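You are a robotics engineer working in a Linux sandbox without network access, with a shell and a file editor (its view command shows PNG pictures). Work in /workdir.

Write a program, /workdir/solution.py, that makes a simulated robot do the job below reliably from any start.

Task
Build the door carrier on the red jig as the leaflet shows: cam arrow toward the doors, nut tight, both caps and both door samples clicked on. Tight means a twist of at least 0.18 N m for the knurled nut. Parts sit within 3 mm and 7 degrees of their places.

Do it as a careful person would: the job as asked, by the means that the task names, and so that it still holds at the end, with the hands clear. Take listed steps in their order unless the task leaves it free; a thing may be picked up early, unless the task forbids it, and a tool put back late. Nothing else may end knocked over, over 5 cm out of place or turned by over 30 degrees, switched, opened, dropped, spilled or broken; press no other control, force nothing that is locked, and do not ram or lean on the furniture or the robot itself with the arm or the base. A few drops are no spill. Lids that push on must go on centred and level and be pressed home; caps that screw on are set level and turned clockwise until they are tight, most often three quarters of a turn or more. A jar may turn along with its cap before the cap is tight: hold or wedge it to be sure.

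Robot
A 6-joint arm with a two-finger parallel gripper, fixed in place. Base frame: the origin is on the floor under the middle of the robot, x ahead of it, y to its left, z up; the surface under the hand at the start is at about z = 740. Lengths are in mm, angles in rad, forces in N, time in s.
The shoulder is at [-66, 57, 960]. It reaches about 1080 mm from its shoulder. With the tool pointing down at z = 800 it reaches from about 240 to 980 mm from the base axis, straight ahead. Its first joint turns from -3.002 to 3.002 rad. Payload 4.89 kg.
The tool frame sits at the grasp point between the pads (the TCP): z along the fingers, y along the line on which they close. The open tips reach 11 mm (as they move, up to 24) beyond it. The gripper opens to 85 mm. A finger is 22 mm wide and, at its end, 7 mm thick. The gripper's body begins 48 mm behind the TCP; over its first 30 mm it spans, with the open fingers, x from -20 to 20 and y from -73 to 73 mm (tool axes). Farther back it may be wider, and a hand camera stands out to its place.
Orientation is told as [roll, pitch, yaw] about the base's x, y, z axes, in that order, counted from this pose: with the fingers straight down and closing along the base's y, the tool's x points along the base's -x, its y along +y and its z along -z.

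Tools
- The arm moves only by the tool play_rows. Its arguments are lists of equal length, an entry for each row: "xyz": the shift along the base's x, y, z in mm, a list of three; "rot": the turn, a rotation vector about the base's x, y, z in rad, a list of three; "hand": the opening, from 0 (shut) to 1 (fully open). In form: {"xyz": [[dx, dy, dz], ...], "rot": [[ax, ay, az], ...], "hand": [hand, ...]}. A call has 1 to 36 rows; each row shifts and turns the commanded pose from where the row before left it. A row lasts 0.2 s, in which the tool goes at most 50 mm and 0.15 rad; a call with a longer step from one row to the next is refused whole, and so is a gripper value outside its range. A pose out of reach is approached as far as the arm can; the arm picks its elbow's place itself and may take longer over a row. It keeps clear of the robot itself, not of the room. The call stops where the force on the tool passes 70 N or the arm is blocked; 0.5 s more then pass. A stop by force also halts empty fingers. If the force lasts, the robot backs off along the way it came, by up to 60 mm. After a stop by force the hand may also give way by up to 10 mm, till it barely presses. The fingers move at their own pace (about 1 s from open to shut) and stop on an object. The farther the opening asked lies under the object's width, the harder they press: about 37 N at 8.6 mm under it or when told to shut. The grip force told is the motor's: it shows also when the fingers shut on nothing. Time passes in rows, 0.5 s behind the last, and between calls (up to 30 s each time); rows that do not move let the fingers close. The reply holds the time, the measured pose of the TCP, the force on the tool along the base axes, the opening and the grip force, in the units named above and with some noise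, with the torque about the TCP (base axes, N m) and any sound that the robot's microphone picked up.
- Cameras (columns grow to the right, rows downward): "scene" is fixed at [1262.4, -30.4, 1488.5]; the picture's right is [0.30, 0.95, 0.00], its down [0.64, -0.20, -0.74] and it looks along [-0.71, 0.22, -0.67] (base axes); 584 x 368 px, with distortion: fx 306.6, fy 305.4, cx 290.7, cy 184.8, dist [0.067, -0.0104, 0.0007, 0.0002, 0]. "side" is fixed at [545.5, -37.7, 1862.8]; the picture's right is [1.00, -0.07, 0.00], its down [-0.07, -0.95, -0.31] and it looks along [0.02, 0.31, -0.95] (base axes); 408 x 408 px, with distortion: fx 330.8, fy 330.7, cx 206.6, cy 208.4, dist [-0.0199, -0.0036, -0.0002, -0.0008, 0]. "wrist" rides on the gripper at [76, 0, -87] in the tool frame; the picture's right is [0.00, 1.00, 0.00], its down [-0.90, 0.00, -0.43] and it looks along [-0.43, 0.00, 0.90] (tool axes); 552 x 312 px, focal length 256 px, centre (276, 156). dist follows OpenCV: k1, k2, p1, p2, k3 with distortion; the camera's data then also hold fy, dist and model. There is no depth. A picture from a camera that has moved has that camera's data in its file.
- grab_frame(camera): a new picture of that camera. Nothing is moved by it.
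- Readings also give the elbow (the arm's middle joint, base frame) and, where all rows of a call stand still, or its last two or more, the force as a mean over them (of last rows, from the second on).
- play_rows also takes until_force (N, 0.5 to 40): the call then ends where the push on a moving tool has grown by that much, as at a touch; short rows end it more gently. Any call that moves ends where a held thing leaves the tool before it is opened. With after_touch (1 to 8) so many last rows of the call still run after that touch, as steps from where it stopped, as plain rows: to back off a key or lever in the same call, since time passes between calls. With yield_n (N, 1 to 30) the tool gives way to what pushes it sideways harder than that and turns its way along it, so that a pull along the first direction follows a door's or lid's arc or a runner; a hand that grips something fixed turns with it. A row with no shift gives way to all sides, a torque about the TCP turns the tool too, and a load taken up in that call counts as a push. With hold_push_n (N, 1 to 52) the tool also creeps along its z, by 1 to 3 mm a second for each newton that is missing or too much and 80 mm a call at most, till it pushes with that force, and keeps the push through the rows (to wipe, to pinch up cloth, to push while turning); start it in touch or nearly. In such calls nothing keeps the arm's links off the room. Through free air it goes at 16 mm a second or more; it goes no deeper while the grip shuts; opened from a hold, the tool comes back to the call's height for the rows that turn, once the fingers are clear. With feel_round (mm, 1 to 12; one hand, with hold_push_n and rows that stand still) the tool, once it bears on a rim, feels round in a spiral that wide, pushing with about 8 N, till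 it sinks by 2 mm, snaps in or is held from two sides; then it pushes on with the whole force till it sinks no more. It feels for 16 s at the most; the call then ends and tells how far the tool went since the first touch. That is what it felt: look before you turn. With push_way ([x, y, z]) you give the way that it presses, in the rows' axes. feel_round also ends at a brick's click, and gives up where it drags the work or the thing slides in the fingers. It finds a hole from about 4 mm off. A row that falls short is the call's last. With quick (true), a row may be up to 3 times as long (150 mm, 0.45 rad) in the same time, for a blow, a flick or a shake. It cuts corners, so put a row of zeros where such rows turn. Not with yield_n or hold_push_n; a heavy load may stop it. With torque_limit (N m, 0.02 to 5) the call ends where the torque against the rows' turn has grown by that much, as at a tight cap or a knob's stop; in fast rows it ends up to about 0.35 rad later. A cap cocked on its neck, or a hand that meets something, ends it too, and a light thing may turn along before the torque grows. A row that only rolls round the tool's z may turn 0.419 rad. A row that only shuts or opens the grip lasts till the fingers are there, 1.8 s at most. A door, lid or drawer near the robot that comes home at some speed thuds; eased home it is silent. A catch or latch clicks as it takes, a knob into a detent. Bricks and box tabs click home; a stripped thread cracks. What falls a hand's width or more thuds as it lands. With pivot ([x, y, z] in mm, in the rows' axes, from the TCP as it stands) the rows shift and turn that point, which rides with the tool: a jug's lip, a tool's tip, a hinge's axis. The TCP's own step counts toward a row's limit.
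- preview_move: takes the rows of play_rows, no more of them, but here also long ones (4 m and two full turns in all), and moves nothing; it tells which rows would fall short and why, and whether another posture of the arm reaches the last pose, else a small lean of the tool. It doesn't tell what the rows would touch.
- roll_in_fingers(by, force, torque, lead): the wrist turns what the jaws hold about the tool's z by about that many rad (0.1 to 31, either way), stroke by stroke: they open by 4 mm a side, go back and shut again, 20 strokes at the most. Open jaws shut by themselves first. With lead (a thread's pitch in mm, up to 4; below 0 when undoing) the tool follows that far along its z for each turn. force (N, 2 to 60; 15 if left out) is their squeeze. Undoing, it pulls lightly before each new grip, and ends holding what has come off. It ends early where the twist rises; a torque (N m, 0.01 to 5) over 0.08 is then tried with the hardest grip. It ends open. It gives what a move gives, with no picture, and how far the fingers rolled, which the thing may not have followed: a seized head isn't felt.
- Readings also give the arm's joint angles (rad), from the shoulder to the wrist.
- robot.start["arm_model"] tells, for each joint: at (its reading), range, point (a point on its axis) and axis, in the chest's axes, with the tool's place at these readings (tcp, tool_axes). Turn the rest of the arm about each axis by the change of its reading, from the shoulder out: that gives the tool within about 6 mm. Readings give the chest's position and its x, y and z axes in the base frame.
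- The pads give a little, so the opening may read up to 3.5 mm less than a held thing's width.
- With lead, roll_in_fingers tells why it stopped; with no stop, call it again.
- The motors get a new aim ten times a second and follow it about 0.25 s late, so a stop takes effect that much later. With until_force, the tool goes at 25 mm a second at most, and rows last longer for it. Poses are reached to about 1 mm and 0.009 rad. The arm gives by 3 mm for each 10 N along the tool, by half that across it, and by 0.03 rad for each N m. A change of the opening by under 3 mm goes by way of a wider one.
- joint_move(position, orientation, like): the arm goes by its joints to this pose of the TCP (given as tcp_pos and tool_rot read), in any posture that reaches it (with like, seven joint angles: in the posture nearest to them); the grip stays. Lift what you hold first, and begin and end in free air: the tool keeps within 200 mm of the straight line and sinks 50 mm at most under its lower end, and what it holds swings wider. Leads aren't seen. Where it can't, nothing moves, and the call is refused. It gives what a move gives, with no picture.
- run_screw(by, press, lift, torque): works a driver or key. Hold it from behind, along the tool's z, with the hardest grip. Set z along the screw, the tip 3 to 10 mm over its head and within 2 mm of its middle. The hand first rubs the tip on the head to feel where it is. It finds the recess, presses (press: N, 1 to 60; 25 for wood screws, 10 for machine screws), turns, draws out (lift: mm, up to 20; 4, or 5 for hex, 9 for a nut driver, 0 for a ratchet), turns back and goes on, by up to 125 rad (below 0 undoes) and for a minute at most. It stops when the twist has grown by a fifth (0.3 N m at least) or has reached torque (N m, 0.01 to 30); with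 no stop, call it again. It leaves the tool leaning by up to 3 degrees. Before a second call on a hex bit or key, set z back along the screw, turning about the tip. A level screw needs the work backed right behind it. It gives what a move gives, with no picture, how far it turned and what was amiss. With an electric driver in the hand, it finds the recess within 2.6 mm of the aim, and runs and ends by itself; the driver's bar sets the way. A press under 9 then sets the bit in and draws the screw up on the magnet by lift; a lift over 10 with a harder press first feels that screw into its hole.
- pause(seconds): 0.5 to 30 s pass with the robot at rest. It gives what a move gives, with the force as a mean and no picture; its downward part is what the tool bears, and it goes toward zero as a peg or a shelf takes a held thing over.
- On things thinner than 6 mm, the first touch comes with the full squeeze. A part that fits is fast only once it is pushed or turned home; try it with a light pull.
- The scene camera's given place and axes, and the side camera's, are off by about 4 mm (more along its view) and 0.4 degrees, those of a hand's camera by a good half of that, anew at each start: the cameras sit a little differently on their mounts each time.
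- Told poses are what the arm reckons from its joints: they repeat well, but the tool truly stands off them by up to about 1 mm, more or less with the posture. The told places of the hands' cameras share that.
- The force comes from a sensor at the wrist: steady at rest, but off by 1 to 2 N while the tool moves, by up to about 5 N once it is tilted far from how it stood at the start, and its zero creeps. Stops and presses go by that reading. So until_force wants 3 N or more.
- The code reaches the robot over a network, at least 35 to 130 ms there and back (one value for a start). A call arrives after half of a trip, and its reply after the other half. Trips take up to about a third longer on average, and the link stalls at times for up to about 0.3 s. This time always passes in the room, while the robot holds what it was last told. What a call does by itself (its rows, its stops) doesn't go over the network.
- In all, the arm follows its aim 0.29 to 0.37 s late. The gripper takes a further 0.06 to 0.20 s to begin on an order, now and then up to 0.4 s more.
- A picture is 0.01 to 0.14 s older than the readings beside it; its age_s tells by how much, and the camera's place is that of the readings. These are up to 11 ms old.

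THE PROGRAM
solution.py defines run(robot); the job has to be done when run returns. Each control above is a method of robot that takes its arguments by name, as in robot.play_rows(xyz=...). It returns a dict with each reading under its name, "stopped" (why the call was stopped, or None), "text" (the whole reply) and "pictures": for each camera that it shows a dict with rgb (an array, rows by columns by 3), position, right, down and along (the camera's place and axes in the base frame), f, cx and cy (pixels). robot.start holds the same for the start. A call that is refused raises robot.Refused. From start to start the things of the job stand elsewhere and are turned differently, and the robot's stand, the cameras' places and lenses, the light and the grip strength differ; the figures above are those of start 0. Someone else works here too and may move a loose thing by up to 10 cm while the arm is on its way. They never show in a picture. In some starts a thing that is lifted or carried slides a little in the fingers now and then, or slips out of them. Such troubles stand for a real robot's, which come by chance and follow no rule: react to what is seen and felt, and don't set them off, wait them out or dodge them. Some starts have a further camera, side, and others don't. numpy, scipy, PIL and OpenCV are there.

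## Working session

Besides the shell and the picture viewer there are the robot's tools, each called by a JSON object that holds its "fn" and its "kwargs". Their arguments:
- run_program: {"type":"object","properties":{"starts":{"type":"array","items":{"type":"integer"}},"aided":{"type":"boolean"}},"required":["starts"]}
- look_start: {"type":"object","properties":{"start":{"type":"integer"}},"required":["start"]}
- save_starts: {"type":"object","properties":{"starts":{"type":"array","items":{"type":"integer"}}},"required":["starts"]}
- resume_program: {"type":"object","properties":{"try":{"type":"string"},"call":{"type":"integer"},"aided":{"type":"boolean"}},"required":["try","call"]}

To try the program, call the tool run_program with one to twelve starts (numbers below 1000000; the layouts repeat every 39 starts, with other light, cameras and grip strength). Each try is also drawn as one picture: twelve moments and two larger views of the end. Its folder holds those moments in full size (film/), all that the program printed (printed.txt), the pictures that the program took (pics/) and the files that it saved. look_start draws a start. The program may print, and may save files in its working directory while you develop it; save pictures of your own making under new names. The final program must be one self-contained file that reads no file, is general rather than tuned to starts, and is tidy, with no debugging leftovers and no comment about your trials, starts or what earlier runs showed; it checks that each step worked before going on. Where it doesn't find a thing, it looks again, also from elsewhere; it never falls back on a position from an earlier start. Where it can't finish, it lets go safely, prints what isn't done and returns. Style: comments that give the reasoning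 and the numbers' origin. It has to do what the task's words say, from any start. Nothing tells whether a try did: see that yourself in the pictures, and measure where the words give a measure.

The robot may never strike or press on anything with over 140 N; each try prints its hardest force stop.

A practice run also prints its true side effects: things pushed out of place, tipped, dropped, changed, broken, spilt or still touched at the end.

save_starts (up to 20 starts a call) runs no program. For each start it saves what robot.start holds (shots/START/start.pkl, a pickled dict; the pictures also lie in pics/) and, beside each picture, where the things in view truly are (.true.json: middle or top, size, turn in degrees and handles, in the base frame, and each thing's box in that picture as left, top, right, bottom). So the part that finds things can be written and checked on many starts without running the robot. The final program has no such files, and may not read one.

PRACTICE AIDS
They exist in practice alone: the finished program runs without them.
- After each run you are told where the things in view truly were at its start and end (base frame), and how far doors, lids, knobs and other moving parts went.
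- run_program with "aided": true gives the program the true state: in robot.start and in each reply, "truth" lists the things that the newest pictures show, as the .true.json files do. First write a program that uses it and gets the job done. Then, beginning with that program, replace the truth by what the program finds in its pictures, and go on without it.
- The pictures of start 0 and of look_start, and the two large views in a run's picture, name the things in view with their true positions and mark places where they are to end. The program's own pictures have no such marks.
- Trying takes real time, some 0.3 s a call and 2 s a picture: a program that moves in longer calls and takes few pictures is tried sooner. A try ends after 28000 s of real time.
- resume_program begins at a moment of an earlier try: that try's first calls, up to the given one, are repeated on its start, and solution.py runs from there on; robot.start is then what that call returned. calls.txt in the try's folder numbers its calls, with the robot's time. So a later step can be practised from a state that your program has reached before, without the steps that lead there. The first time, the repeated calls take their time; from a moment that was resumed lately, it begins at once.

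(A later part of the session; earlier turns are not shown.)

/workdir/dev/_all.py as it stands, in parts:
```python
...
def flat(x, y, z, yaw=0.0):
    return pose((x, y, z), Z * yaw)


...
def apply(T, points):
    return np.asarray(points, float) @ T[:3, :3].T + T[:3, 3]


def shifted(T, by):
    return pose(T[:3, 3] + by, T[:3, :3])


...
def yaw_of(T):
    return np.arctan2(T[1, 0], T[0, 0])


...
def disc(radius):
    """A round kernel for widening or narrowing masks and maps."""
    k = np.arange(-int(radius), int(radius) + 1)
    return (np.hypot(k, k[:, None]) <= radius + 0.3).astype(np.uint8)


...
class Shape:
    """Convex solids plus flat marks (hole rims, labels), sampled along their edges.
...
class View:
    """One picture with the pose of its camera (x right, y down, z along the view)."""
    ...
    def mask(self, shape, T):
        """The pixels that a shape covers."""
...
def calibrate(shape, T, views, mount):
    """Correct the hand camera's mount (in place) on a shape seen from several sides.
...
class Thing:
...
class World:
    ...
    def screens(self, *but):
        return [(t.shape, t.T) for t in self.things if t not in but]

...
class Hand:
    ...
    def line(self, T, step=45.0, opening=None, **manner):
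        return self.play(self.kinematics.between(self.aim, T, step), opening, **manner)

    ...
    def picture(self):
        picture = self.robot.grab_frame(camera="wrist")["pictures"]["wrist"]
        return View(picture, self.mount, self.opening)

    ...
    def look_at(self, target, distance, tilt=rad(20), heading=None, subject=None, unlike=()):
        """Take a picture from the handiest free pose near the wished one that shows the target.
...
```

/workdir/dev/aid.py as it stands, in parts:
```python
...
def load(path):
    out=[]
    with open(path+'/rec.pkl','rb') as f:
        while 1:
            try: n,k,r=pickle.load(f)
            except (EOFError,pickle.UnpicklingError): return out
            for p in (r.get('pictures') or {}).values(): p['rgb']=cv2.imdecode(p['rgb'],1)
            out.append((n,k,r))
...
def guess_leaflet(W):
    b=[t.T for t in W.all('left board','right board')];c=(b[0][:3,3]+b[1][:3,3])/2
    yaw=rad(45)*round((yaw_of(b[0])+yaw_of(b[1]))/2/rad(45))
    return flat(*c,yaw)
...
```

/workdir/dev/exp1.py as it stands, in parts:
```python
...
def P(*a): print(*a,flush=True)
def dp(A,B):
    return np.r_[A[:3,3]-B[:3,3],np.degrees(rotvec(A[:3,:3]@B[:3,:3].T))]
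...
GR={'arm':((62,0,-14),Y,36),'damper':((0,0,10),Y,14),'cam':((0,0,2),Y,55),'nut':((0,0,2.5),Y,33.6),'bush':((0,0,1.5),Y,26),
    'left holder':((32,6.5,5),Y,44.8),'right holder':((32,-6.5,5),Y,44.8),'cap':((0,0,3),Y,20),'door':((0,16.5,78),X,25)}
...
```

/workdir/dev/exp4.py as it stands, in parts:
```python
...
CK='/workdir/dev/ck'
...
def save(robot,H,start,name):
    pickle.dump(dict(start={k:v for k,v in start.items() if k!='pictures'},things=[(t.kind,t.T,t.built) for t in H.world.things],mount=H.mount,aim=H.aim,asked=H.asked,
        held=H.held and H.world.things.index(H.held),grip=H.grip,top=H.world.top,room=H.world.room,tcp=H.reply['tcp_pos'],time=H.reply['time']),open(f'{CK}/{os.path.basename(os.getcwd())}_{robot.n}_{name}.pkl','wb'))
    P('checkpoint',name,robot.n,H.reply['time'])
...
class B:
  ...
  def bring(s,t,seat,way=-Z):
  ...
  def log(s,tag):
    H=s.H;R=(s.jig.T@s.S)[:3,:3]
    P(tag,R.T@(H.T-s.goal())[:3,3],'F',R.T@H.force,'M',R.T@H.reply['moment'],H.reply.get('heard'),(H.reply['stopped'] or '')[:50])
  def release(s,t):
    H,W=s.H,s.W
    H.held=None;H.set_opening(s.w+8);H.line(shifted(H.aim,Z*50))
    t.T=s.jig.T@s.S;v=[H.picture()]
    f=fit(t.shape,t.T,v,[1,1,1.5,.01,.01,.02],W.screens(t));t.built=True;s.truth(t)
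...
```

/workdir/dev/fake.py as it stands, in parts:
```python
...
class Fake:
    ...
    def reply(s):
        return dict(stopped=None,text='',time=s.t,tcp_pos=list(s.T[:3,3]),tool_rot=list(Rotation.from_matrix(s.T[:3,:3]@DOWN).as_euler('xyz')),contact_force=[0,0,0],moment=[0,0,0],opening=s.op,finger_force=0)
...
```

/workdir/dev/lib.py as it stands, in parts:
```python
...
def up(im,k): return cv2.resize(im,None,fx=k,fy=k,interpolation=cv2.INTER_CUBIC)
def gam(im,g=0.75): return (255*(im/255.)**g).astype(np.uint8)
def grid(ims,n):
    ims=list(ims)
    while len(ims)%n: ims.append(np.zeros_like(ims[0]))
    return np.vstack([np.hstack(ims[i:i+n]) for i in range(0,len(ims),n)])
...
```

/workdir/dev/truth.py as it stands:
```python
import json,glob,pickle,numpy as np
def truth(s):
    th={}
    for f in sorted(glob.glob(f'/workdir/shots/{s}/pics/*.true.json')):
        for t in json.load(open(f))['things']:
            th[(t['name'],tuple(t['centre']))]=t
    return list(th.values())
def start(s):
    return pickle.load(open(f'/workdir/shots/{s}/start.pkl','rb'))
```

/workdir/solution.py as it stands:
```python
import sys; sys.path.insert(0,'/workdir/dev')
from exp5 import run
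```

{"fn": "resume_program", "kwargs": {"try": "012_start21", "call": 215, "aided": true}}

```text
start 21: the program ran to its end; ended at 593 s after 107 calls; force stops 0; side effects: dc door r on the floor; picture: runs/013_start21/film.png
truly, at the start (base frame, mm): carrier jig middle [622.0, 354.0, 809.0], turned -45.0 degrees; carrier arm middle [372.0, 434.0, 791.0], turned -137.0 degrees; damper middle [202.0, 617.0, 749.0], turned -36.0 degrees; pivot bush middle [620.0, 673.0, 744.0], turned -117.0 degrees; left door holder middle [218.0, 502.0, 765.0], turned 133.0 degrees; carrier arm middle [716.0, 120.0, 791.0], turned -136.0 degrees; damper middle [809.0, 127.0, 761.0], turned -138.0 degrees; pivot bush middle [561.0, 188.0, 744.0], turned 104.0 degrees; right door holder middle [775.0, -38.0, 765.0], turned 134.0 degrees; cam middle [412.0, 276.0, 746.0], turned -148.0 degrees; pivot cap middle [218.0, 427.0, 759.0], turned -52.0 degrees; door sample middle [379.0, 621.0, 802.0], turned -137.0 degrees; pivot cap middle [861.0, -48.0, 747.0], turned -78.0 degrees; door sample middle [903.0, 116.0, 802.0], turned 44.0 degrees; knurled nut middle [842.0, 21.0, 759.0], turned -122.0 degrees; parts board middle [345.0, 518.0, 762.0], turned -47.0 degrees
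truly, at the end (base frame, mm): carrier jig middle [623.0, 355.0, 809.0], turned -45.0 degrees; carrier arm middle [526.0, 391.0, 847.0], turned 179.0 degrees; damper middle [717.0, 392.0, 849.0], turned -45.0 degrees; left door holder middle [441.0, 371.0, 852.0], turned -2.0 degrees; carrier arm middle [657.0, 258.0, 847.0], turned -90.0 degrees; damper middle [662.0, 449.0, 849.0], turned 135.0 degrees; pivot bush middle [436.0, 392.0, 835.0], turned 105.0 degrees; right door holder middle [636.0, 174.0, 852.0], turned -88.0 degrees; cam middle [653.0, 385.0, 859.0], turned -45.0 degrees; pivot cap middle [657.0, 168.0, 874.0], turned -105.0 degrees; door sample middle [416.0, 241.0, 780.0], turned -18.0 degrees; pivot cap middle [436.0, 392.0, 875.0], turned -60.0 degrees; door sample middle [320.0, -506.0, 19.0], turned 56.0 degrees; knurled nut middle [658.0, 390.0, 872.0], turned 60.0 degrees; parts board middle [345.0, 518.0, 762.0], turned -47.0 degrees
0.11 -0.24  0.  ] None 
push [-0.25 -5.76 -0.13] F [-1.27 -0.56  3.61] M [ 0.13 -0.24 -0.01] None 
push [-0.07 -4.85  0.05] F [-1.89  0.09  1.81] M [ 0.   -0.25  0.  ] None 
push [-0.39 -3.76 -0.16] F [-0.99  0.13  2.8 ] M [ 0.03 -0.21  0.  ] None 
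push [-0.2  -3.25  0.03] F [-1.15 -2.09  2.04] M [-0.01 -0.13  0.02] None 
push [-0.1  -3.25  0.03] F [-1.05 -2.19  1.64] M [ 0.   -0.13  0.02] None 
push [-0.2  -3.36 -0.17] F [-1.04 -7.25  4.53] M [ 0.1  -0.22 -0.02] None 
push [-0.5  -3.26 -0.07] F [ -0.76 -11.02   5.99] M [ 0.07 -0.17 -0.03] None 
push [-0.32 -2.45  0.21] F [ -1.22 -13.02   6.52] M [ 0.09 -0.3  -0.05] None 
push [-0.53 -1.75  0.4 ] F [ -1.72 -12.93   6.62] M [ 0.11 -0.37 -0.04] None 
push [-0.65 -0.86  0.19] F [ -1.24 -12.13   5.71] M [ 0.13 -0.29 -0.04] None 
push [-0.86  0.04  0.48] F [ -0.74 -12.32   6.01] M [ 0.09 -0.26 -0.05] None 
push [-0.89  1.24  0.46] F [ -0.32 -13.01   6.22] M [ 0.09 -0.22 -0.05] None 
truth [  70.03 -133.63  -60.53] 103
checkpoint door 63 538.2
holder [-1.21 -1.54  0.86  0.73 -0.47  1.29] 0.4338123279598523
== door 548.2
gaps [ 6. -3.] grip [-0.12  0.59  0.71  0.    0.29 -0.34] 0.67 24.8
checkpoint doorheld 83 566.7
door [ -0.51 -11.33  -0.18] F [0.21 0.2  0.7 ] M [0.03 0.06 0.02] None 
push [ -0.89 -10.52  -0.19] F [0.33 0.23 2.49] M [0.02 0.1  0.02] None 
push [-0.36 -9.33 -0.21] F [0.03 0.62 1.09] M [-0.09  0.07  0.01] None 
push [-0.55 -8.63 -0.32] F [ 0.63 -0.08  2.8 ] M [ 0.01  0.06 -0.  ] None 
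push [-0.3  -7.13 -0.14] F [-0.2  -0.47  1.61] M [0.07 0.04 0.03] None 
push [-0.69 -6.43 -0.35] F [ 0.61 -0.38  2.5 ] M [ 0.06  0.03 -0.  ] None 
push [-0.46 -5.23 -0.47] F [0.84 0.32 3.19] M [0.08 0.1  0.01] None 
push [-0.93 -4.42 -0.17] F [0.44 0.62 2.09] M [-0.09  0.04  0.01] None 
push [-0.22 -4.03 -0.08] F [-1.29 -0.72  3.42] M [ 0.04 -0.03  0.05] None 
push [-0.4  -3.23 -0.29] F [-0.57 -4.42  4.37] M [0.01 0.07 0.09] None 
push [-0.4  -3.23 -0.29] F [-0.67 -4.32  4.17] M [0.01 0.06 0.1 ] None 
push [-0.6  -3.03 -0.3 ] F [-0.72 -6.52  4.7 ] M [-0.05  0.08  0.11] None 
push [-0.79 -2.72 -0.2 ] F [ -1.73 -10.88   5.47] M [-0.04  0.15  0.19] None 
push [-0.88 -2.42 -0.2 ] F [ -1.35 -11.59   5.38] M [-0.06  0.15  0.17] None 
push [-0.54 -0.92  0.07] F [ -2.05 -11.96   6.09] M [-0.03  0.1   0.19] None 
push [-0.81  0.19  0.16] F [ -1.34 -11.38   5.88] M [-0.05  0.14  0.13] None 
push [-0.48  1.48  0.04] F [ -2.13 -10.77   5.38] M [-0.07  0.09  0.19] None 
truth [-25.76 -68.25 -31.21] 161
checkpoint door 105 587.0
```

```bash
cd /workdir && sed -n 1,22p runs/013_start21/printed.txt | cut -c1-200 ; ls runs/013_start21/pics | tail -40 | tr '\n' ' '
```

```text
== cap 458.3
gaps [3.   2.91] grip [-0.19 -0.37 -0.01  0.34  0.23 -0.22] 0.64 20.1
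cap [-0.04 -0.6   8.44] F [-1.53  0.55  0.4 ] M [-0.18 -0.11  0.  ] None stopped in row 5: the force on the tool changed by
push [-0.13 -0.55  8.64] F [-1.41  0.36  0.6 ] M [-0.17 -0.09  0.  ] None 
push [-0.06 -0.25  7.34] F [-0.58  0.8   0.8 ] M [-0.2  -0.05  0.01] None 
push [-0.06 -0.25  5.94] F [-0.56  1.02  1.  ] M [-0.21 -0.06  0.01] None 
push [ 0.46 -0.55  5.34] F [-2.95  0.91  2.2 ] M [-0.27 -0.03 -0.  ] None 
push [ 0.1  -0.58  4.54] F [-1.44  1.31  1.8 ] M [-0.26 -0.05 -0.  ] None 
push [ 0.03 -0.31  3.24] F [-1.7  -1.32  1.3 ] M [-0.22 -0.06  0.01] None 
push [ 0.06 -0.45  2.64] F [-0.94 -0.03  1.9 ] M [-0.13 -0.07  0.  ] None 
push [-0.15 -1.02  1.85] F [-1.5  -0.97  3.2 ] M [-0.14 -0.13  0.01] snap 
time: 484.6
 heard: snap
truth [-1.02 -2.17  2.08] 0
checkpoint cap2 25 487.2
holder [-1.24 -0.46  0.78 -0.32 -0.86 -1.41] 0.5395316203509696
== door 503.1
gaps [ 6. -3.] grip [ 0.19 -0.03  0.28 -0.17  0.06 -0.03] 0.63 24.8
checkpoint doorheld 41 517.7
door [ -0.06 -10.35  -0.05] F [-0.99 -0.41  0.81] M [ 0.15 -0.17  0.  ] None 
push [ -0.16 -10.36  -0.05] F [-0.7 -0.1  0.6] M [ 0.13 -0.12  0.  ] None 
push [ 0.01 -9.05 -0.08] F [-1.69 -0.51  1.12] M [ 0.09 -0.23  0.02] None 
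271_wrist.json 271_wrist.png 272_scene.json 272_scene.png 274_wrist.json 274_wrist.png 277_wrist.json 277_wrist.png 279_wrist.json 279_wrist.png 283_wrist.json 283_wrist.png 287_wrist.json 287_wrist.png 307_wrist.json 307_wrist.png 310_wrist.json 310_wrist.png 311_scene.json 311_scene.png 313_wrist.json 313_wrist.png 315_wrist.json 315_wrist.png 317_wrist.json 317_wrist.png 319_wrist.json 319_wrist.png 325_wrist.json 325_wrist.png 328_wrist.json 328_wrist.png 350_wrist.json 350_wrist.png 353_wrist.json 353_wrist.png 354_scene.json 354_scene.png 356_wrist.json 356_wrist.png 
```

View /workdir/runs/013_start21/film.png

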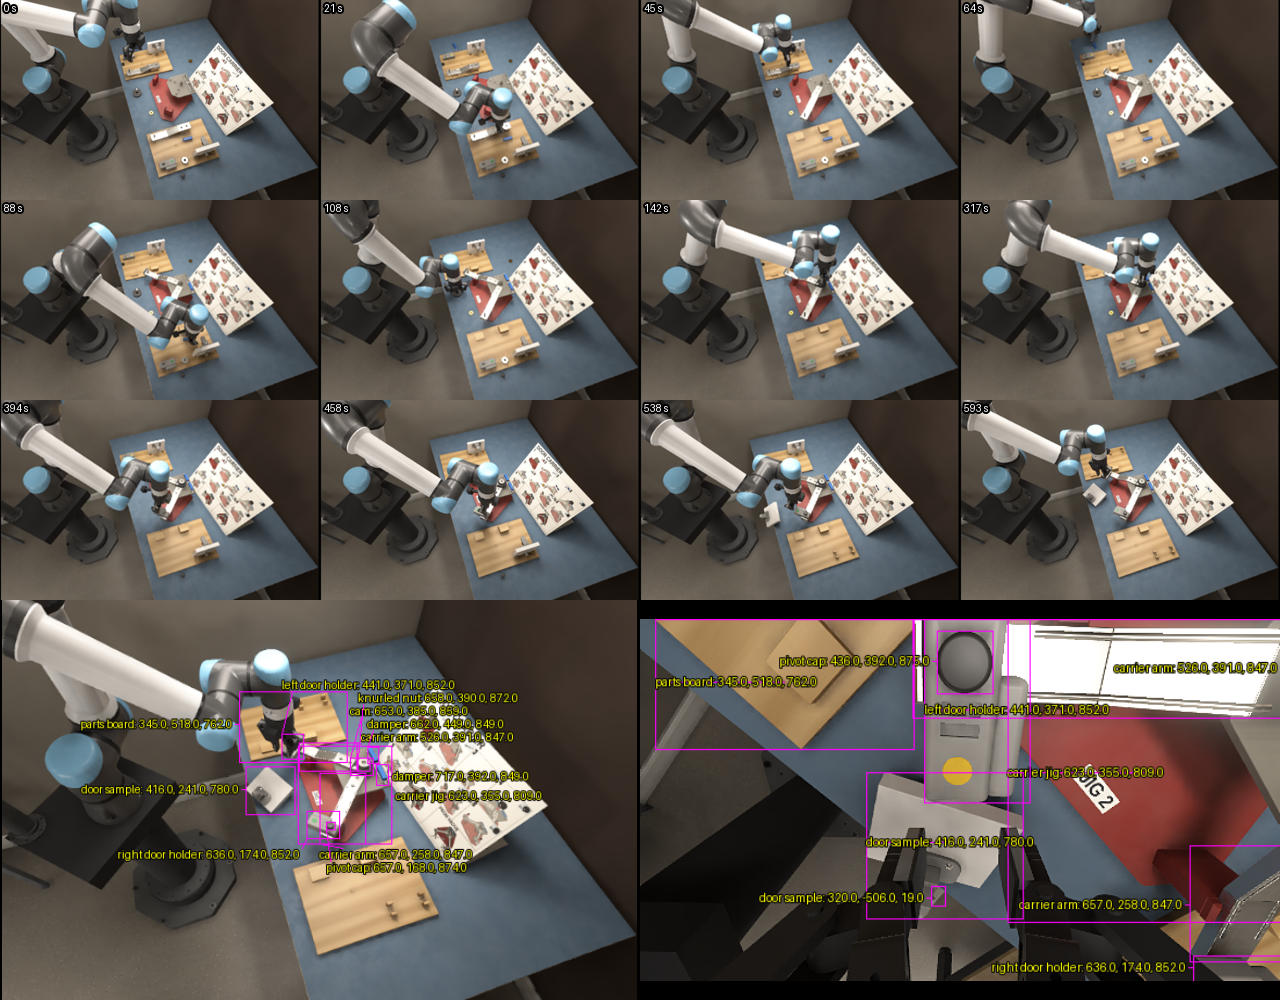

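```bash
cd /workdir && python - <<'E'
import sys; sys.path.insert(0,'/workdir/dev')
from aid import *
L=load('runs/013_start21')
idx=[i for i,(n,k,r) in enumerate(L) if r.get('pictures') and 'wrist' in r['pictures']]
print(idx)
ims=[gam(L[i][2]['pictures']['wrist']['rgb'][:,:,::-1]) for i in idx if i in (27,29,31,35,38,59)]
cv2.imwrite('v/a.png',grid([up(i,1.3) for i in ims],2))
E
```

```text
[2, 7, 10, 24, 27, 30, 32, 36, 39, 59, 62, 65, 67, 69, 71, 77, 80, 101, 104, 107]
```

View /workdir/v/a.png

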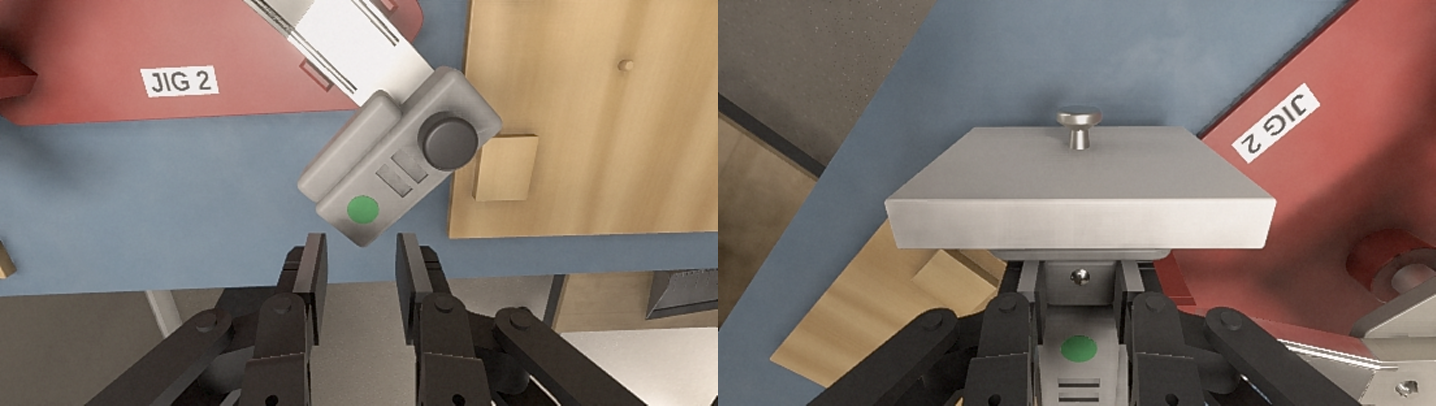

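```bash
cd /workdir && sed -n '238,242p' runs/013_start21/calls.txt; cd dev && cat > exp5.py <<'E'
from exp4 import *
def run(robot):
    b=B(robot,CK+'/013_start21_25_cap2.pkl');H=b.H;W=b.W
    for s in (1,-1):
        GR['door']=((25.5,-6.6,80),Y,22.4) if s>0 else ((46,-8.9,78),Y,17.8)
        bd=W.all('right board' if s>0 else 'left board')[0]
        t=min([t for t in W.all('door') if not t.built],key=lambda t:np.linalg.norm(t.middle-bd.middle))
        h=W.all('right holder' if s>0 else 'left holder')[0]
        v=[H.look_at(apply(h.T,(50,0,15)),130,rad(35),yaw_of(h.T)+rad(20),h)];v.append(H.look_at(apply(h.T,(50,0,15)),130,rad(45),yaw_of(h.T)-rad(40),h,v))
        f=fit(h.shape,h.T,v,[1,1,1,.01,.01,.04],W.screens(h));P('holder',dp(f.T,h.T),f.score);h.T=f.T
        b.bring(t,inv(b.jig.T)@h.T@flat(61.2+24.5,0,11.5-86.5,rad(90)),Y);save(b.robot,H,b.start,'doorheld')
        H.line(shifted(H.aim,b.d*24),2,until_force=5);b.log('door')
        for k in range(16):
            H.line(shifted(H.aim,b.d*1));b.log('push')
            if H.reply.get('heard') or abs(H.force@b.d)>16: P(H.reply['text'].split('tcp_pos')[0]);break
        if not H.reply.get('heard'): return
        for k in range(3):
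            H.line(shifted(H.aim,-b.d*1));b.log('pull')
        H.line(shifted(H.aim,b.d*3));b.log('back')
        H.picture();b.release(t);save(b.robot,H,b.start,'door')
        H.look_at(apply(h.T,(60,0,15)),130,rad(25),yaw_of(h.T)+rad(90),h)
E
```

```text
238 487.2 s play_rows
239 487.2 s grab_frame
240 487.4 s grab_frame
241 492.5 s play_rows
242 492.6 s grab_frame
```

{"fn": "resume_program", "kwargs": {"try": "013_start21", "call": 240, "aided": true}}

```text
start 21: the program ran to its end; ended at 595 s after 75 calls; force stops 0; side effects: none; picture: runs/014_start21/film.png
truly, at the start (base frame, mm): carrier jig middle [622.0, 354.0, 809.0], turned -45.0 degrees; carrier arm middle [372.0, 434.0, 791.0], turned -137.0 degrees; damper middle [202.0, 617.0, 749.0], turned -36.0 degrees; pivot bush middle [620.0, 673.0, 744.0], turned -117.0 degrees; left door holder middle [218.0, 502.0, 765.0], turned 133.0 degrees; carrier arm middle [716.0, 120.0, 791.0], turned -136.0 degrees; damper middle [809.0, 127.0, 761.0], turned -138.0 degrees; pivot bush middle [561.0, 188.0, 744.0], turned 104.0 degrees; right door holder middle [775.0, -38.0, 765.0], turned 134.0 degrees; cam middle [412.0, 276.0, 746.0], turned -148.0 degrees; pivot cap middle [218.0, 427.0, 759.0], turned -52.0 degrees; door sample middle [379.0, 621.0, 802.0], turned -137.0 degrees; pivot cap middle [861.0, -48.0, 747.0], turned -78.0 degrees; door sample middle [903.0, 116.0, 802.0], turned 44.0 degrees; knurled nut middle [842.0, 21.0, 759.0], turned -122.0 degrees; parts board middle [345.0, 518.0, 762.0], turned -47.0 degrees
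truly, at the end (base frame, mm): carrier jig middle [623.0, 354.0, 809.0], turned -45.0 degrees; carrier arm middle [526.0, 389.0, 847.0], turned -180.0 degrees; damper middle [718.0, 392.0, 849.0], turned -45.0 degrees; left door holder middle [443.0, 367.0, 852.0], turned 2.0 degrees; carrier arm middle [657.0, 258.0, 847.0], turned -90.0 degrees; damper middle [662.0, 449.0, 849.0], turned 134.0 degrees; right door holder middle [636.0, 175.0, 852.0], turned -92.0 degrees; cam middle [653.0, 384.0, 859.0], turned -45.0 degrees; pivot cap middle [657.0, 168.0, 874.0], turned -105.0 degrees; door sample middle [438.0, 310.0, 814.0], turned 2.0 degrees; pivot cap middle [435.0, 388.0, 874.0], turned -59.0 degrees; door sample middle [579.0, 170.0, 814.0], turned -92.0 degrees; knurled nut middle [658.0, 389.0, 872.0], turned 61.0 degrees; parts board middle [345.0, 518.0, 762.0], turned -47.0 degrees
holder [-1.13 -0.24  0.86 -0.32 -0.94 -1.36] 0.5390688540081053
== door 503.1
gaps [6.  1.9] grip [ 0.49 -0.33 -1.1   0.    0.4   0.06] 0.76 23.1
checkpoint doorheld 16 520.4
door [-0.17 -8.62  0.14] F [-1.  -0.   1.1] M [ 0.01 -0.13  0.01] None stopped in row 12: the force on the tool changed b
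push [-0.17 -8.62  0.14] F [-0.7  0.1  0.7] M [ 0.02 -0.11  0.  ] None 
push [ 0.3  -7.41  0.21] F [-0.69 -0.2   0.61] M [ 0.05 -0.09  0.03] None 
push [-0.22 -6.52  0.3 ] F [-0.81  0.69  0.49] M [-0.07 -0.16  0.01] None 
push [-0.53 -5.82  0.29] F [-0.61  0.59  0.29] M [-0.07 -0.15  0.  ] None 
push [-0.26 -4.42  0.36] F [-1.11  0.59  0.59] M [-0.05 -0.19  0.  ] None 
push [-0.68 -3.43  0.24] F [-0.99 -0.2   1.21] M [ 0.09 -0.16  0.01] None 
push [-0.21 -2.01  0.52] F [-1.9   0.18  0.9 ] M [ 0.04 -0.25  0.01] None 
push [-0.52 -1.52  0.21] F [-1.34 -2.27  3.25] M [ 0.13 -0.27  0.  ] None 
push [ 0.07 -0.7   0.79] F [-1.82 -3.09  2.96] M [ 0.15 -0.32  0.03] snap 
time: 531.7

pull [-0.13 -0.7   0.79] F [-0.36 -0.94  3.72] M [ 0.29 -0.32 -0.1 ] None 
pull [-0.23 -0.81  0.7 ] F [-1.77  3.81  2.54] M [ 0.24 -0.31 -0.13] None 
pull [-0.33 -0.91  0.7 ] F [-2.43  6.6   2.49] M [ 0.23 -0.3  -0.15] None 
back [-0.13 -0.71  0.69] F [-1.39  0.14  3.8 ] M [ 0.24 -0.29 -0.08] None 
truth [-1.09  0.46  1.73] 92
checkpoint door 35 538.4
holder [-1.64 -0.39  0.59  0.7  -0.02  1.12] 0.5143295267050537
== door 548.4
gaps [6 6] grip [ 0.48 -0.46  0.18  0.11  0.11  0.16] 0.79 18.0
checkpoint doorheld 55 569.5
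door [-0.47 -7.62  0.48] F [ 0.4 -0.   0.6] M [0.05 0.06 0.02] None 
push [-0.25 -6.42  0.46] F [0.21 0.21 1.  ] M [0.01 0.03 0.04] None 
push [-0.63 -5.61  0.55] F [0.81 0.29 0.79] M [-0.01  0.1   0.01] None 
push [-0.09 -4.13  0.43] F [0.42 0.91 1.09] M [-0.1   0.06  0.04] None 
push [-0.09 -4.13  0.43] F [0.43 1.01 1.09] M [-0.09  0.07  0.04] None 
push [ 0.44 -2.93  0.91] F [0.01 0.31 0.8 ] M [-0.02  0.04  0.04] None 
push [-0.33 -1.62 -0.  ] F [ 0.7  -0.39  2.1 ] M [-0.06  0.07  0.07] None 
push [-0.11 -0.52  0.38] F [-0.89  0.25  1.9 ] M [0.05 0.09 0.17] snap 
time: 579.0

pull [-0.21 -0.72  0.38] F [-1.13  2.95  1.56] M [0.04 0.11 0.08] None 
pull [-0.54 -1.81  0.4 ] F [-0.49  4.44  2.14] M [ 0.05  0.08 -0.05] None 
pull [-0.55 -2.31  0.51] F [-0.89  4.35  1.84] M [ 0.03  0.1  -0.03] None 
back [ 0.16 -1.83  0.7 ] F [-0.23 -1.57  2.02] M [0.01 0.07 0.17] None 
truth [ 0.01 -1.18  1.99] 92
checkpoint door 72 585.1
```

```bash
cd /workdir && ls -l --time-style=full-iso runs/011_start*/rec.pkl runs/011_start*/solution.py runs/012_start21/{rec.pkl,solution.py} 2>/dev/null | awk '{print $7,$9}' | cut -c1-8,19- | sort | sed -n '1p;12,14p;24,30p'; cat > dev/data.py <<'E'
from aid import *
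STARTS=(0,2,3,4,5,10,13,16,19,27,34,37)
def dataset(s):
    d=f'/workdir/runs/011_start{s}';L=load(d);lay,tags,th=pickle.load(open(d+'/tags.pkl','rb'))
    mount=np.eye(4);views=[]
    for t in tags:
        r=L[t[0]][2];op=L[t[0]-1][2]['opening'];v=View(r['pictures']['wrist'],mount,op);v.tag=t[1:];v.truth=r['truth'];views.append(v)
    return L[0][2],views,[Thing(k,T) for k,T in th],mount
E
cat > /tmp/a.py <<'E'
import sys; sys.path.insert(0,'/workdir/dev')
from data import *
def feat(rgb):
    l=np.log(cv2.GaussianBlur(rgb.astype(np.float32),(0,0),.7)+8);return np.dstack([l[...,0]-l[...,1],l[...,2]-l[...,1],l.mean(2)])
S={}
for s in STARTS:
    if s in(4,5): continue
    st,views,things,mount=dataset(s);jig=things[[t.kind for t in things].index('jig')]
    jig.T=calibrate(jig.shape,jig.T,[v for v in views if v.tag[0]=='jig'],mount)
    B=guess_leaflet(type('W',(),{'all':lambda s,*k:[t for t in things if t.kind in k]})())
    tab=Shape([box(-520,520,-170,330,-1,0)],step=500);D={};br=[]
    er=lambda m,k:cv2.erode(m.astype(np.uint8),disc(k))>0
    for v in views:
        F=feat(v.rgb);M=[v.mask(t.shape,t.T) for t in things];fing=v.mask(*v.screens[0])
        cnt=sum(cv2.dilate(m.astype(np.uint8),disc(4)) for m,t in zip(M,things) if 'board' not in t.kind)+5*cv2.dilate(fing.astype(np.uint8),disc(5))
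        bd=sum(cv2.dilate(m.astype(np.uint8),disc(4)) for m,t in zip(M,things) if 'board' in t.kind)
        m=er(v.mask(tab,B),3)&(cnt==0)&(bd==0);D.setdefault('table',[]).append(F[m]);br.append(np.median(F[m],0) if m.sum()>500 else [np.nan]*3)
        for t,m in zip(things,M):
            k=t.kind.split()[-1]
            if k=='jig':
                top=v.mask(Shape([],bulk=t.shape.solids[1:2]),t.T);D.setdefault('plate',[]).append(F[er(top,3)&(cnt==1)])
                m=v.mask(Shape([],bulk=t.shape.solids[:1]),t.T)&er(~top,4)
            D.setdefault(k,[]).append(F[er(m,2)&(cnt==(0 if k=='board' else 1))])
    ref=np.median(np.concatenate(D['table']),0);print(s,'table',ref,'sd over views',np.nanstd(br,0))
    for k in D:
        a=np.concatenate(D[k])-ref;S.setdefault(k,[]).append(a[np.random.choice(len(a),3000)])
pickle.dump(S,open('/tmp/S.pkl','wb'))
cols={'table':(255,150,100),'board':(100,200,255),'jig':(0,0,255),'damper':(255,0,0),'bush':(0,255,255),'cam':(128,0,128),'cap':(255,0,255),'nut':(0,255,0),'holder':(0,128,0),'arm':(255,255,255),'door':(200,200,100)}
im=np.zeros((520,1560,3),np.uint8)
for k,c in cols.items():
    a=np.concatenate(S[k]);print(k,np.percentile(a,[5,50,95],0).T.round(2).tolist());a=a[::10]
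    for o,(x,y) in enumerate([(a[:,0]*330+160,260-a[:,1]*230-100),((a[:,0]-a[:,1])*200+160,200-a[:,2]*150),((a[:,0]+a[:,1])*260+260,200-a[:,2]*150)]):
        im[np.clip(y,0,519).astype(int),np.clip(x,0,519).astype(int)+520*o]=c
for i,(k,c) in enumerate(cols.items()): cv2.putText(im,k,(5,350+15*i),0,.45,c,1)
cv2.imwrite('/workdir/v/a.png',im)
E
python /tmp/a.py
```

```text
12:26:33 runs/011_start13/solution.py
12:27:35 runs/011_start37/solution.py
12:28:06 runs/011_start13/rec.pkl
12:28:09 runs/011_start19/rec.pkl
12:29:19 runs/011_start4/rec.pkl
12:31:36 runs/012_start21/solution.py
12:45:05 runs/012_start21/rec.pkl
0 table [-0.12  0.09  4.8 ] sd over views [0.01 0.   0.19]
2 table [-0.12  0.06  4.72] sd over views [0.01 0.   0.12]
3 table [-0.13  0.08  4.68] sd over views [0.01 0.01 0.16]
10 table [-0.17  0.07  4.53] sd over views [0.01 0.01 0.15]
13 table [-0.18  0.1   4.65] sd over views [0.01 0.   0.15]
16 table [-0.1   0.08  4.81] sd over views [0.01 0.   0.16]
19 table [-0.12  0.05  4.98] sd over views [0.   0.   0.22]
27 table [-0.14  0.08  4.64] sd over views [0.01 0.01 0.19]
34 table [-0.16  0.11  4.73] sd over views [0.01 0.   0.2 ]
37 table [-0.16  0.1   4.83] sd over views [0.01 0.01 0.28]
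table [[-0.02, 0.0, 0.03], [-0.02, -0.0, 0.02], [-0.59, 0.0, 0.27]]
board [[0.29, 0.34, 0.39], [-0.53, -0.46, -0.35], [-0.72, 0.11, 0.43]]
jig [[0.5, 0.8, 1.08], [-0.27, -0.19, -0.12], [-1.19, -0.17, 0.26]]
damper [[-0.4, -0.24, 0.1], [0.01, 0.31, 0.38], [-1.26, -0.36, 0.11]]
bush [[0.13, 0.42, 0.54], [-1.37, -1.1, -0.21], [-1.47, -0.58, 0.21]]
cam [[0.07, 0.2, 0.32], [-0.35, -0.16, -0.04], [-1.73, -0.91, 0.02]]
cap [[0.02, 0.18, 0.29], [-0.29, -0.14, -0.01], [-1.81, -0.92, -0.14]]
nut [[0.01, 0.18, 0.35], [-0.48, -0.18, -0.03], [-1.02, -0.1, 0.85]]
holder [[0.16, 0.18, 0.31], [-0.42, -0.17, -0.15], [-0.98, -0.12, 0.3]]
arm [[0.12, 0.18, 0.35], [-0.46, -0.17, -0.08], [-0.54, 0.18, 0.87]]
door [[0.16, 0.21, 0.35], [-0.44, -0.2, -0.14], [-0.75, -0.02, 0.72]]
```

View /workdir/v/a.png

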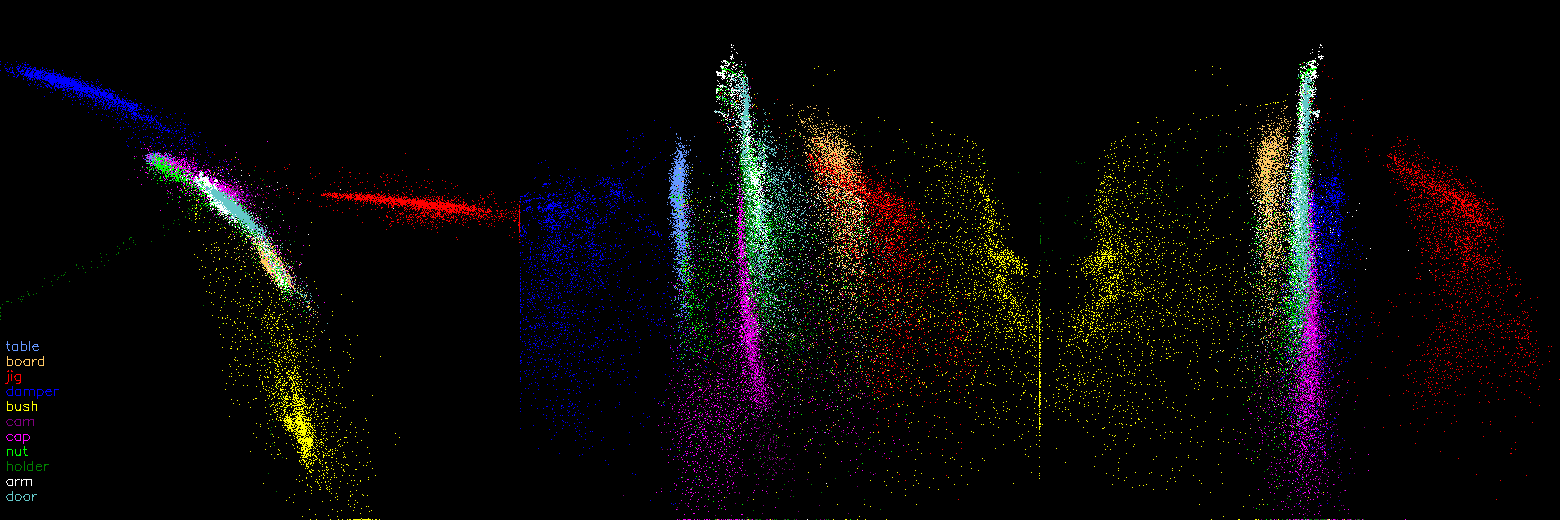

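```bash
cd /workdir && cat > /tmp/a.py <<'E'
import sys; sys.path.insert(0,'/workdir/dev')
from aid import *
for d in ('009_start6','009_start8'):
    L=load('runs/'+d)
    for i,(n,k,r) in enumerate(L):
        if 'left the tool' in (r.get('stopped') or ''):
            print(d)
            for j in range(i-4,i+2):
                n,k,r=L[j]
                if n=='play_rows': print(j,len(k['xyz']),np.sum(k['xyz'],0),r['time'],r['tcp_pos'],r['opening'],r.get('heard'),(r['stopped'] or '')[:60])
L=load('runs/011_start4');p=None
for i,(n,k,r) in enumerate(L):
    t=[x['centre'] for x in r.get('truth',[]) if x['name']=='carrier jig']
    if i<12: print(i,n,r.get('time'),r.get('tcp_pos'),t)
import truth as tr
for c in ('scene','side','wrist'):
    o=[]
    for s in range(39):
        P=tr.start(s)['pictures']
        if c in P:
            l=np.log(cv2.GaussianBlur(P[c]['rgb'].astype(np.float32),(0,0),1)+8);F=np.dstack([l[...,0]-l[...,1],l[...,2]-l[...,1]]).reshape(-1,2);m=np.array([-.14,.08])
            for k in range(4): q=np.linalg.norm(F-m,axis=1)<.09;m=np.median(F[q],0) if q.any() else m
            o.append([*m,q.mean()])
    print(c,len(o),np.min(o,0),np.max(o,0))
E
python /tmp/a.py
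```

```text
009_start6
150 1 [0. 0. 0.] 326.4 [739.2, 301.6, 778.3] 25.2 None 
152 2 [ 0.  0. 50.] 327.6 [739.3, 301.8, 827.3] 25.2 None 
153 17 [-373.62  158.17   99.97] 331.6 [418.3, 438.1, 927.5] 13.6 thud stopped in row 16: the held thing left the tool; the commandTraceback (most recent call last):
  File "/tmp/a.py", line 9, in <module>
    n,k,r=L[j]
          ~^^^
IndexError: list index out of range
```

```bash
cd /workdir && sed -i 's/range(i-4,i+2)/range(i-4,i+1)/' /tmp/a.py && python /tmp/a.py
```

```text
009_start6
150 1 [0. 0. 0.] 326.4 [739.2, 301.6, 778.3] 25.2 None 
152 2 [ 0.  0. 50.] 327.6 [739.3, 301.8, 827.3] 25.2 None 
153 17 [-373.62  158.17   99.97] 331.6 [418.3, 438.1, 927.5] 13.6 thud stopped in row 16: the held thing left the tool; the command
009_start8
54 1 [0. 0. 0.] 70.3 [108.4, 652.5, 774.0] 14.0 None 
56 2 [ 0.  0. 50.] 71.7 [108.2, 653.1, 823.5] 14.0 None 
57 27 [ 533.45 -182.91   86.78] 74.5 [180.3, 627.7, 971.2] 1.9 thud stopped in row 10: the held thing left the tool; the command
0 start 0.0 [308.0, 406.6, 1102.5] [[574.0, 401.0, 809.0]]
1 play_rows 4.2 [281.0, 501.1, 1130.1] [[574.0, 401.0, 809.0]]
2 grab_frame None None [[574.0, 401.0, 809.0]]
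3 play_rows 6.5 [439.7, 296.2, 1129.6] [[574.0, 401.0, 809.0]]
4 grab_frame None None [[574.0, 401.0, 809.0]]
5 play_rows 8.8 [599.8, 92.4, 1129.7] [[574.0, 401.0, 809.0]]
6 grab_frame None None [[574.0, 401.0, 809.0]]
7 play_rows 13.1 [554.5, 443.4, 960.1] [[574.0, 401.0, 809.0]]
8 grab_frame None None [[574.0, 401.0, 809.0]]
9 play_rows 16.7 [554.7, 419.9, 905.6] [[490.0, 387.0, 809.0]]
10 grab_frame None None [[490.0, 387.0, 809.0]]
11 play_rows 20.8 [548.5, 398.3, 960.5] [[490.0, 387.0, 809.0]]
scene 39 [-0.19 -0.02  0.16] [-0.04  0.13  0.55]
side 39 [-0.2  -0.06  0.08] [-0.02  0.11  0.65]
wrist 39 [-0.2  -0.06  0.06] [-0.06  0.13  0.59]
```

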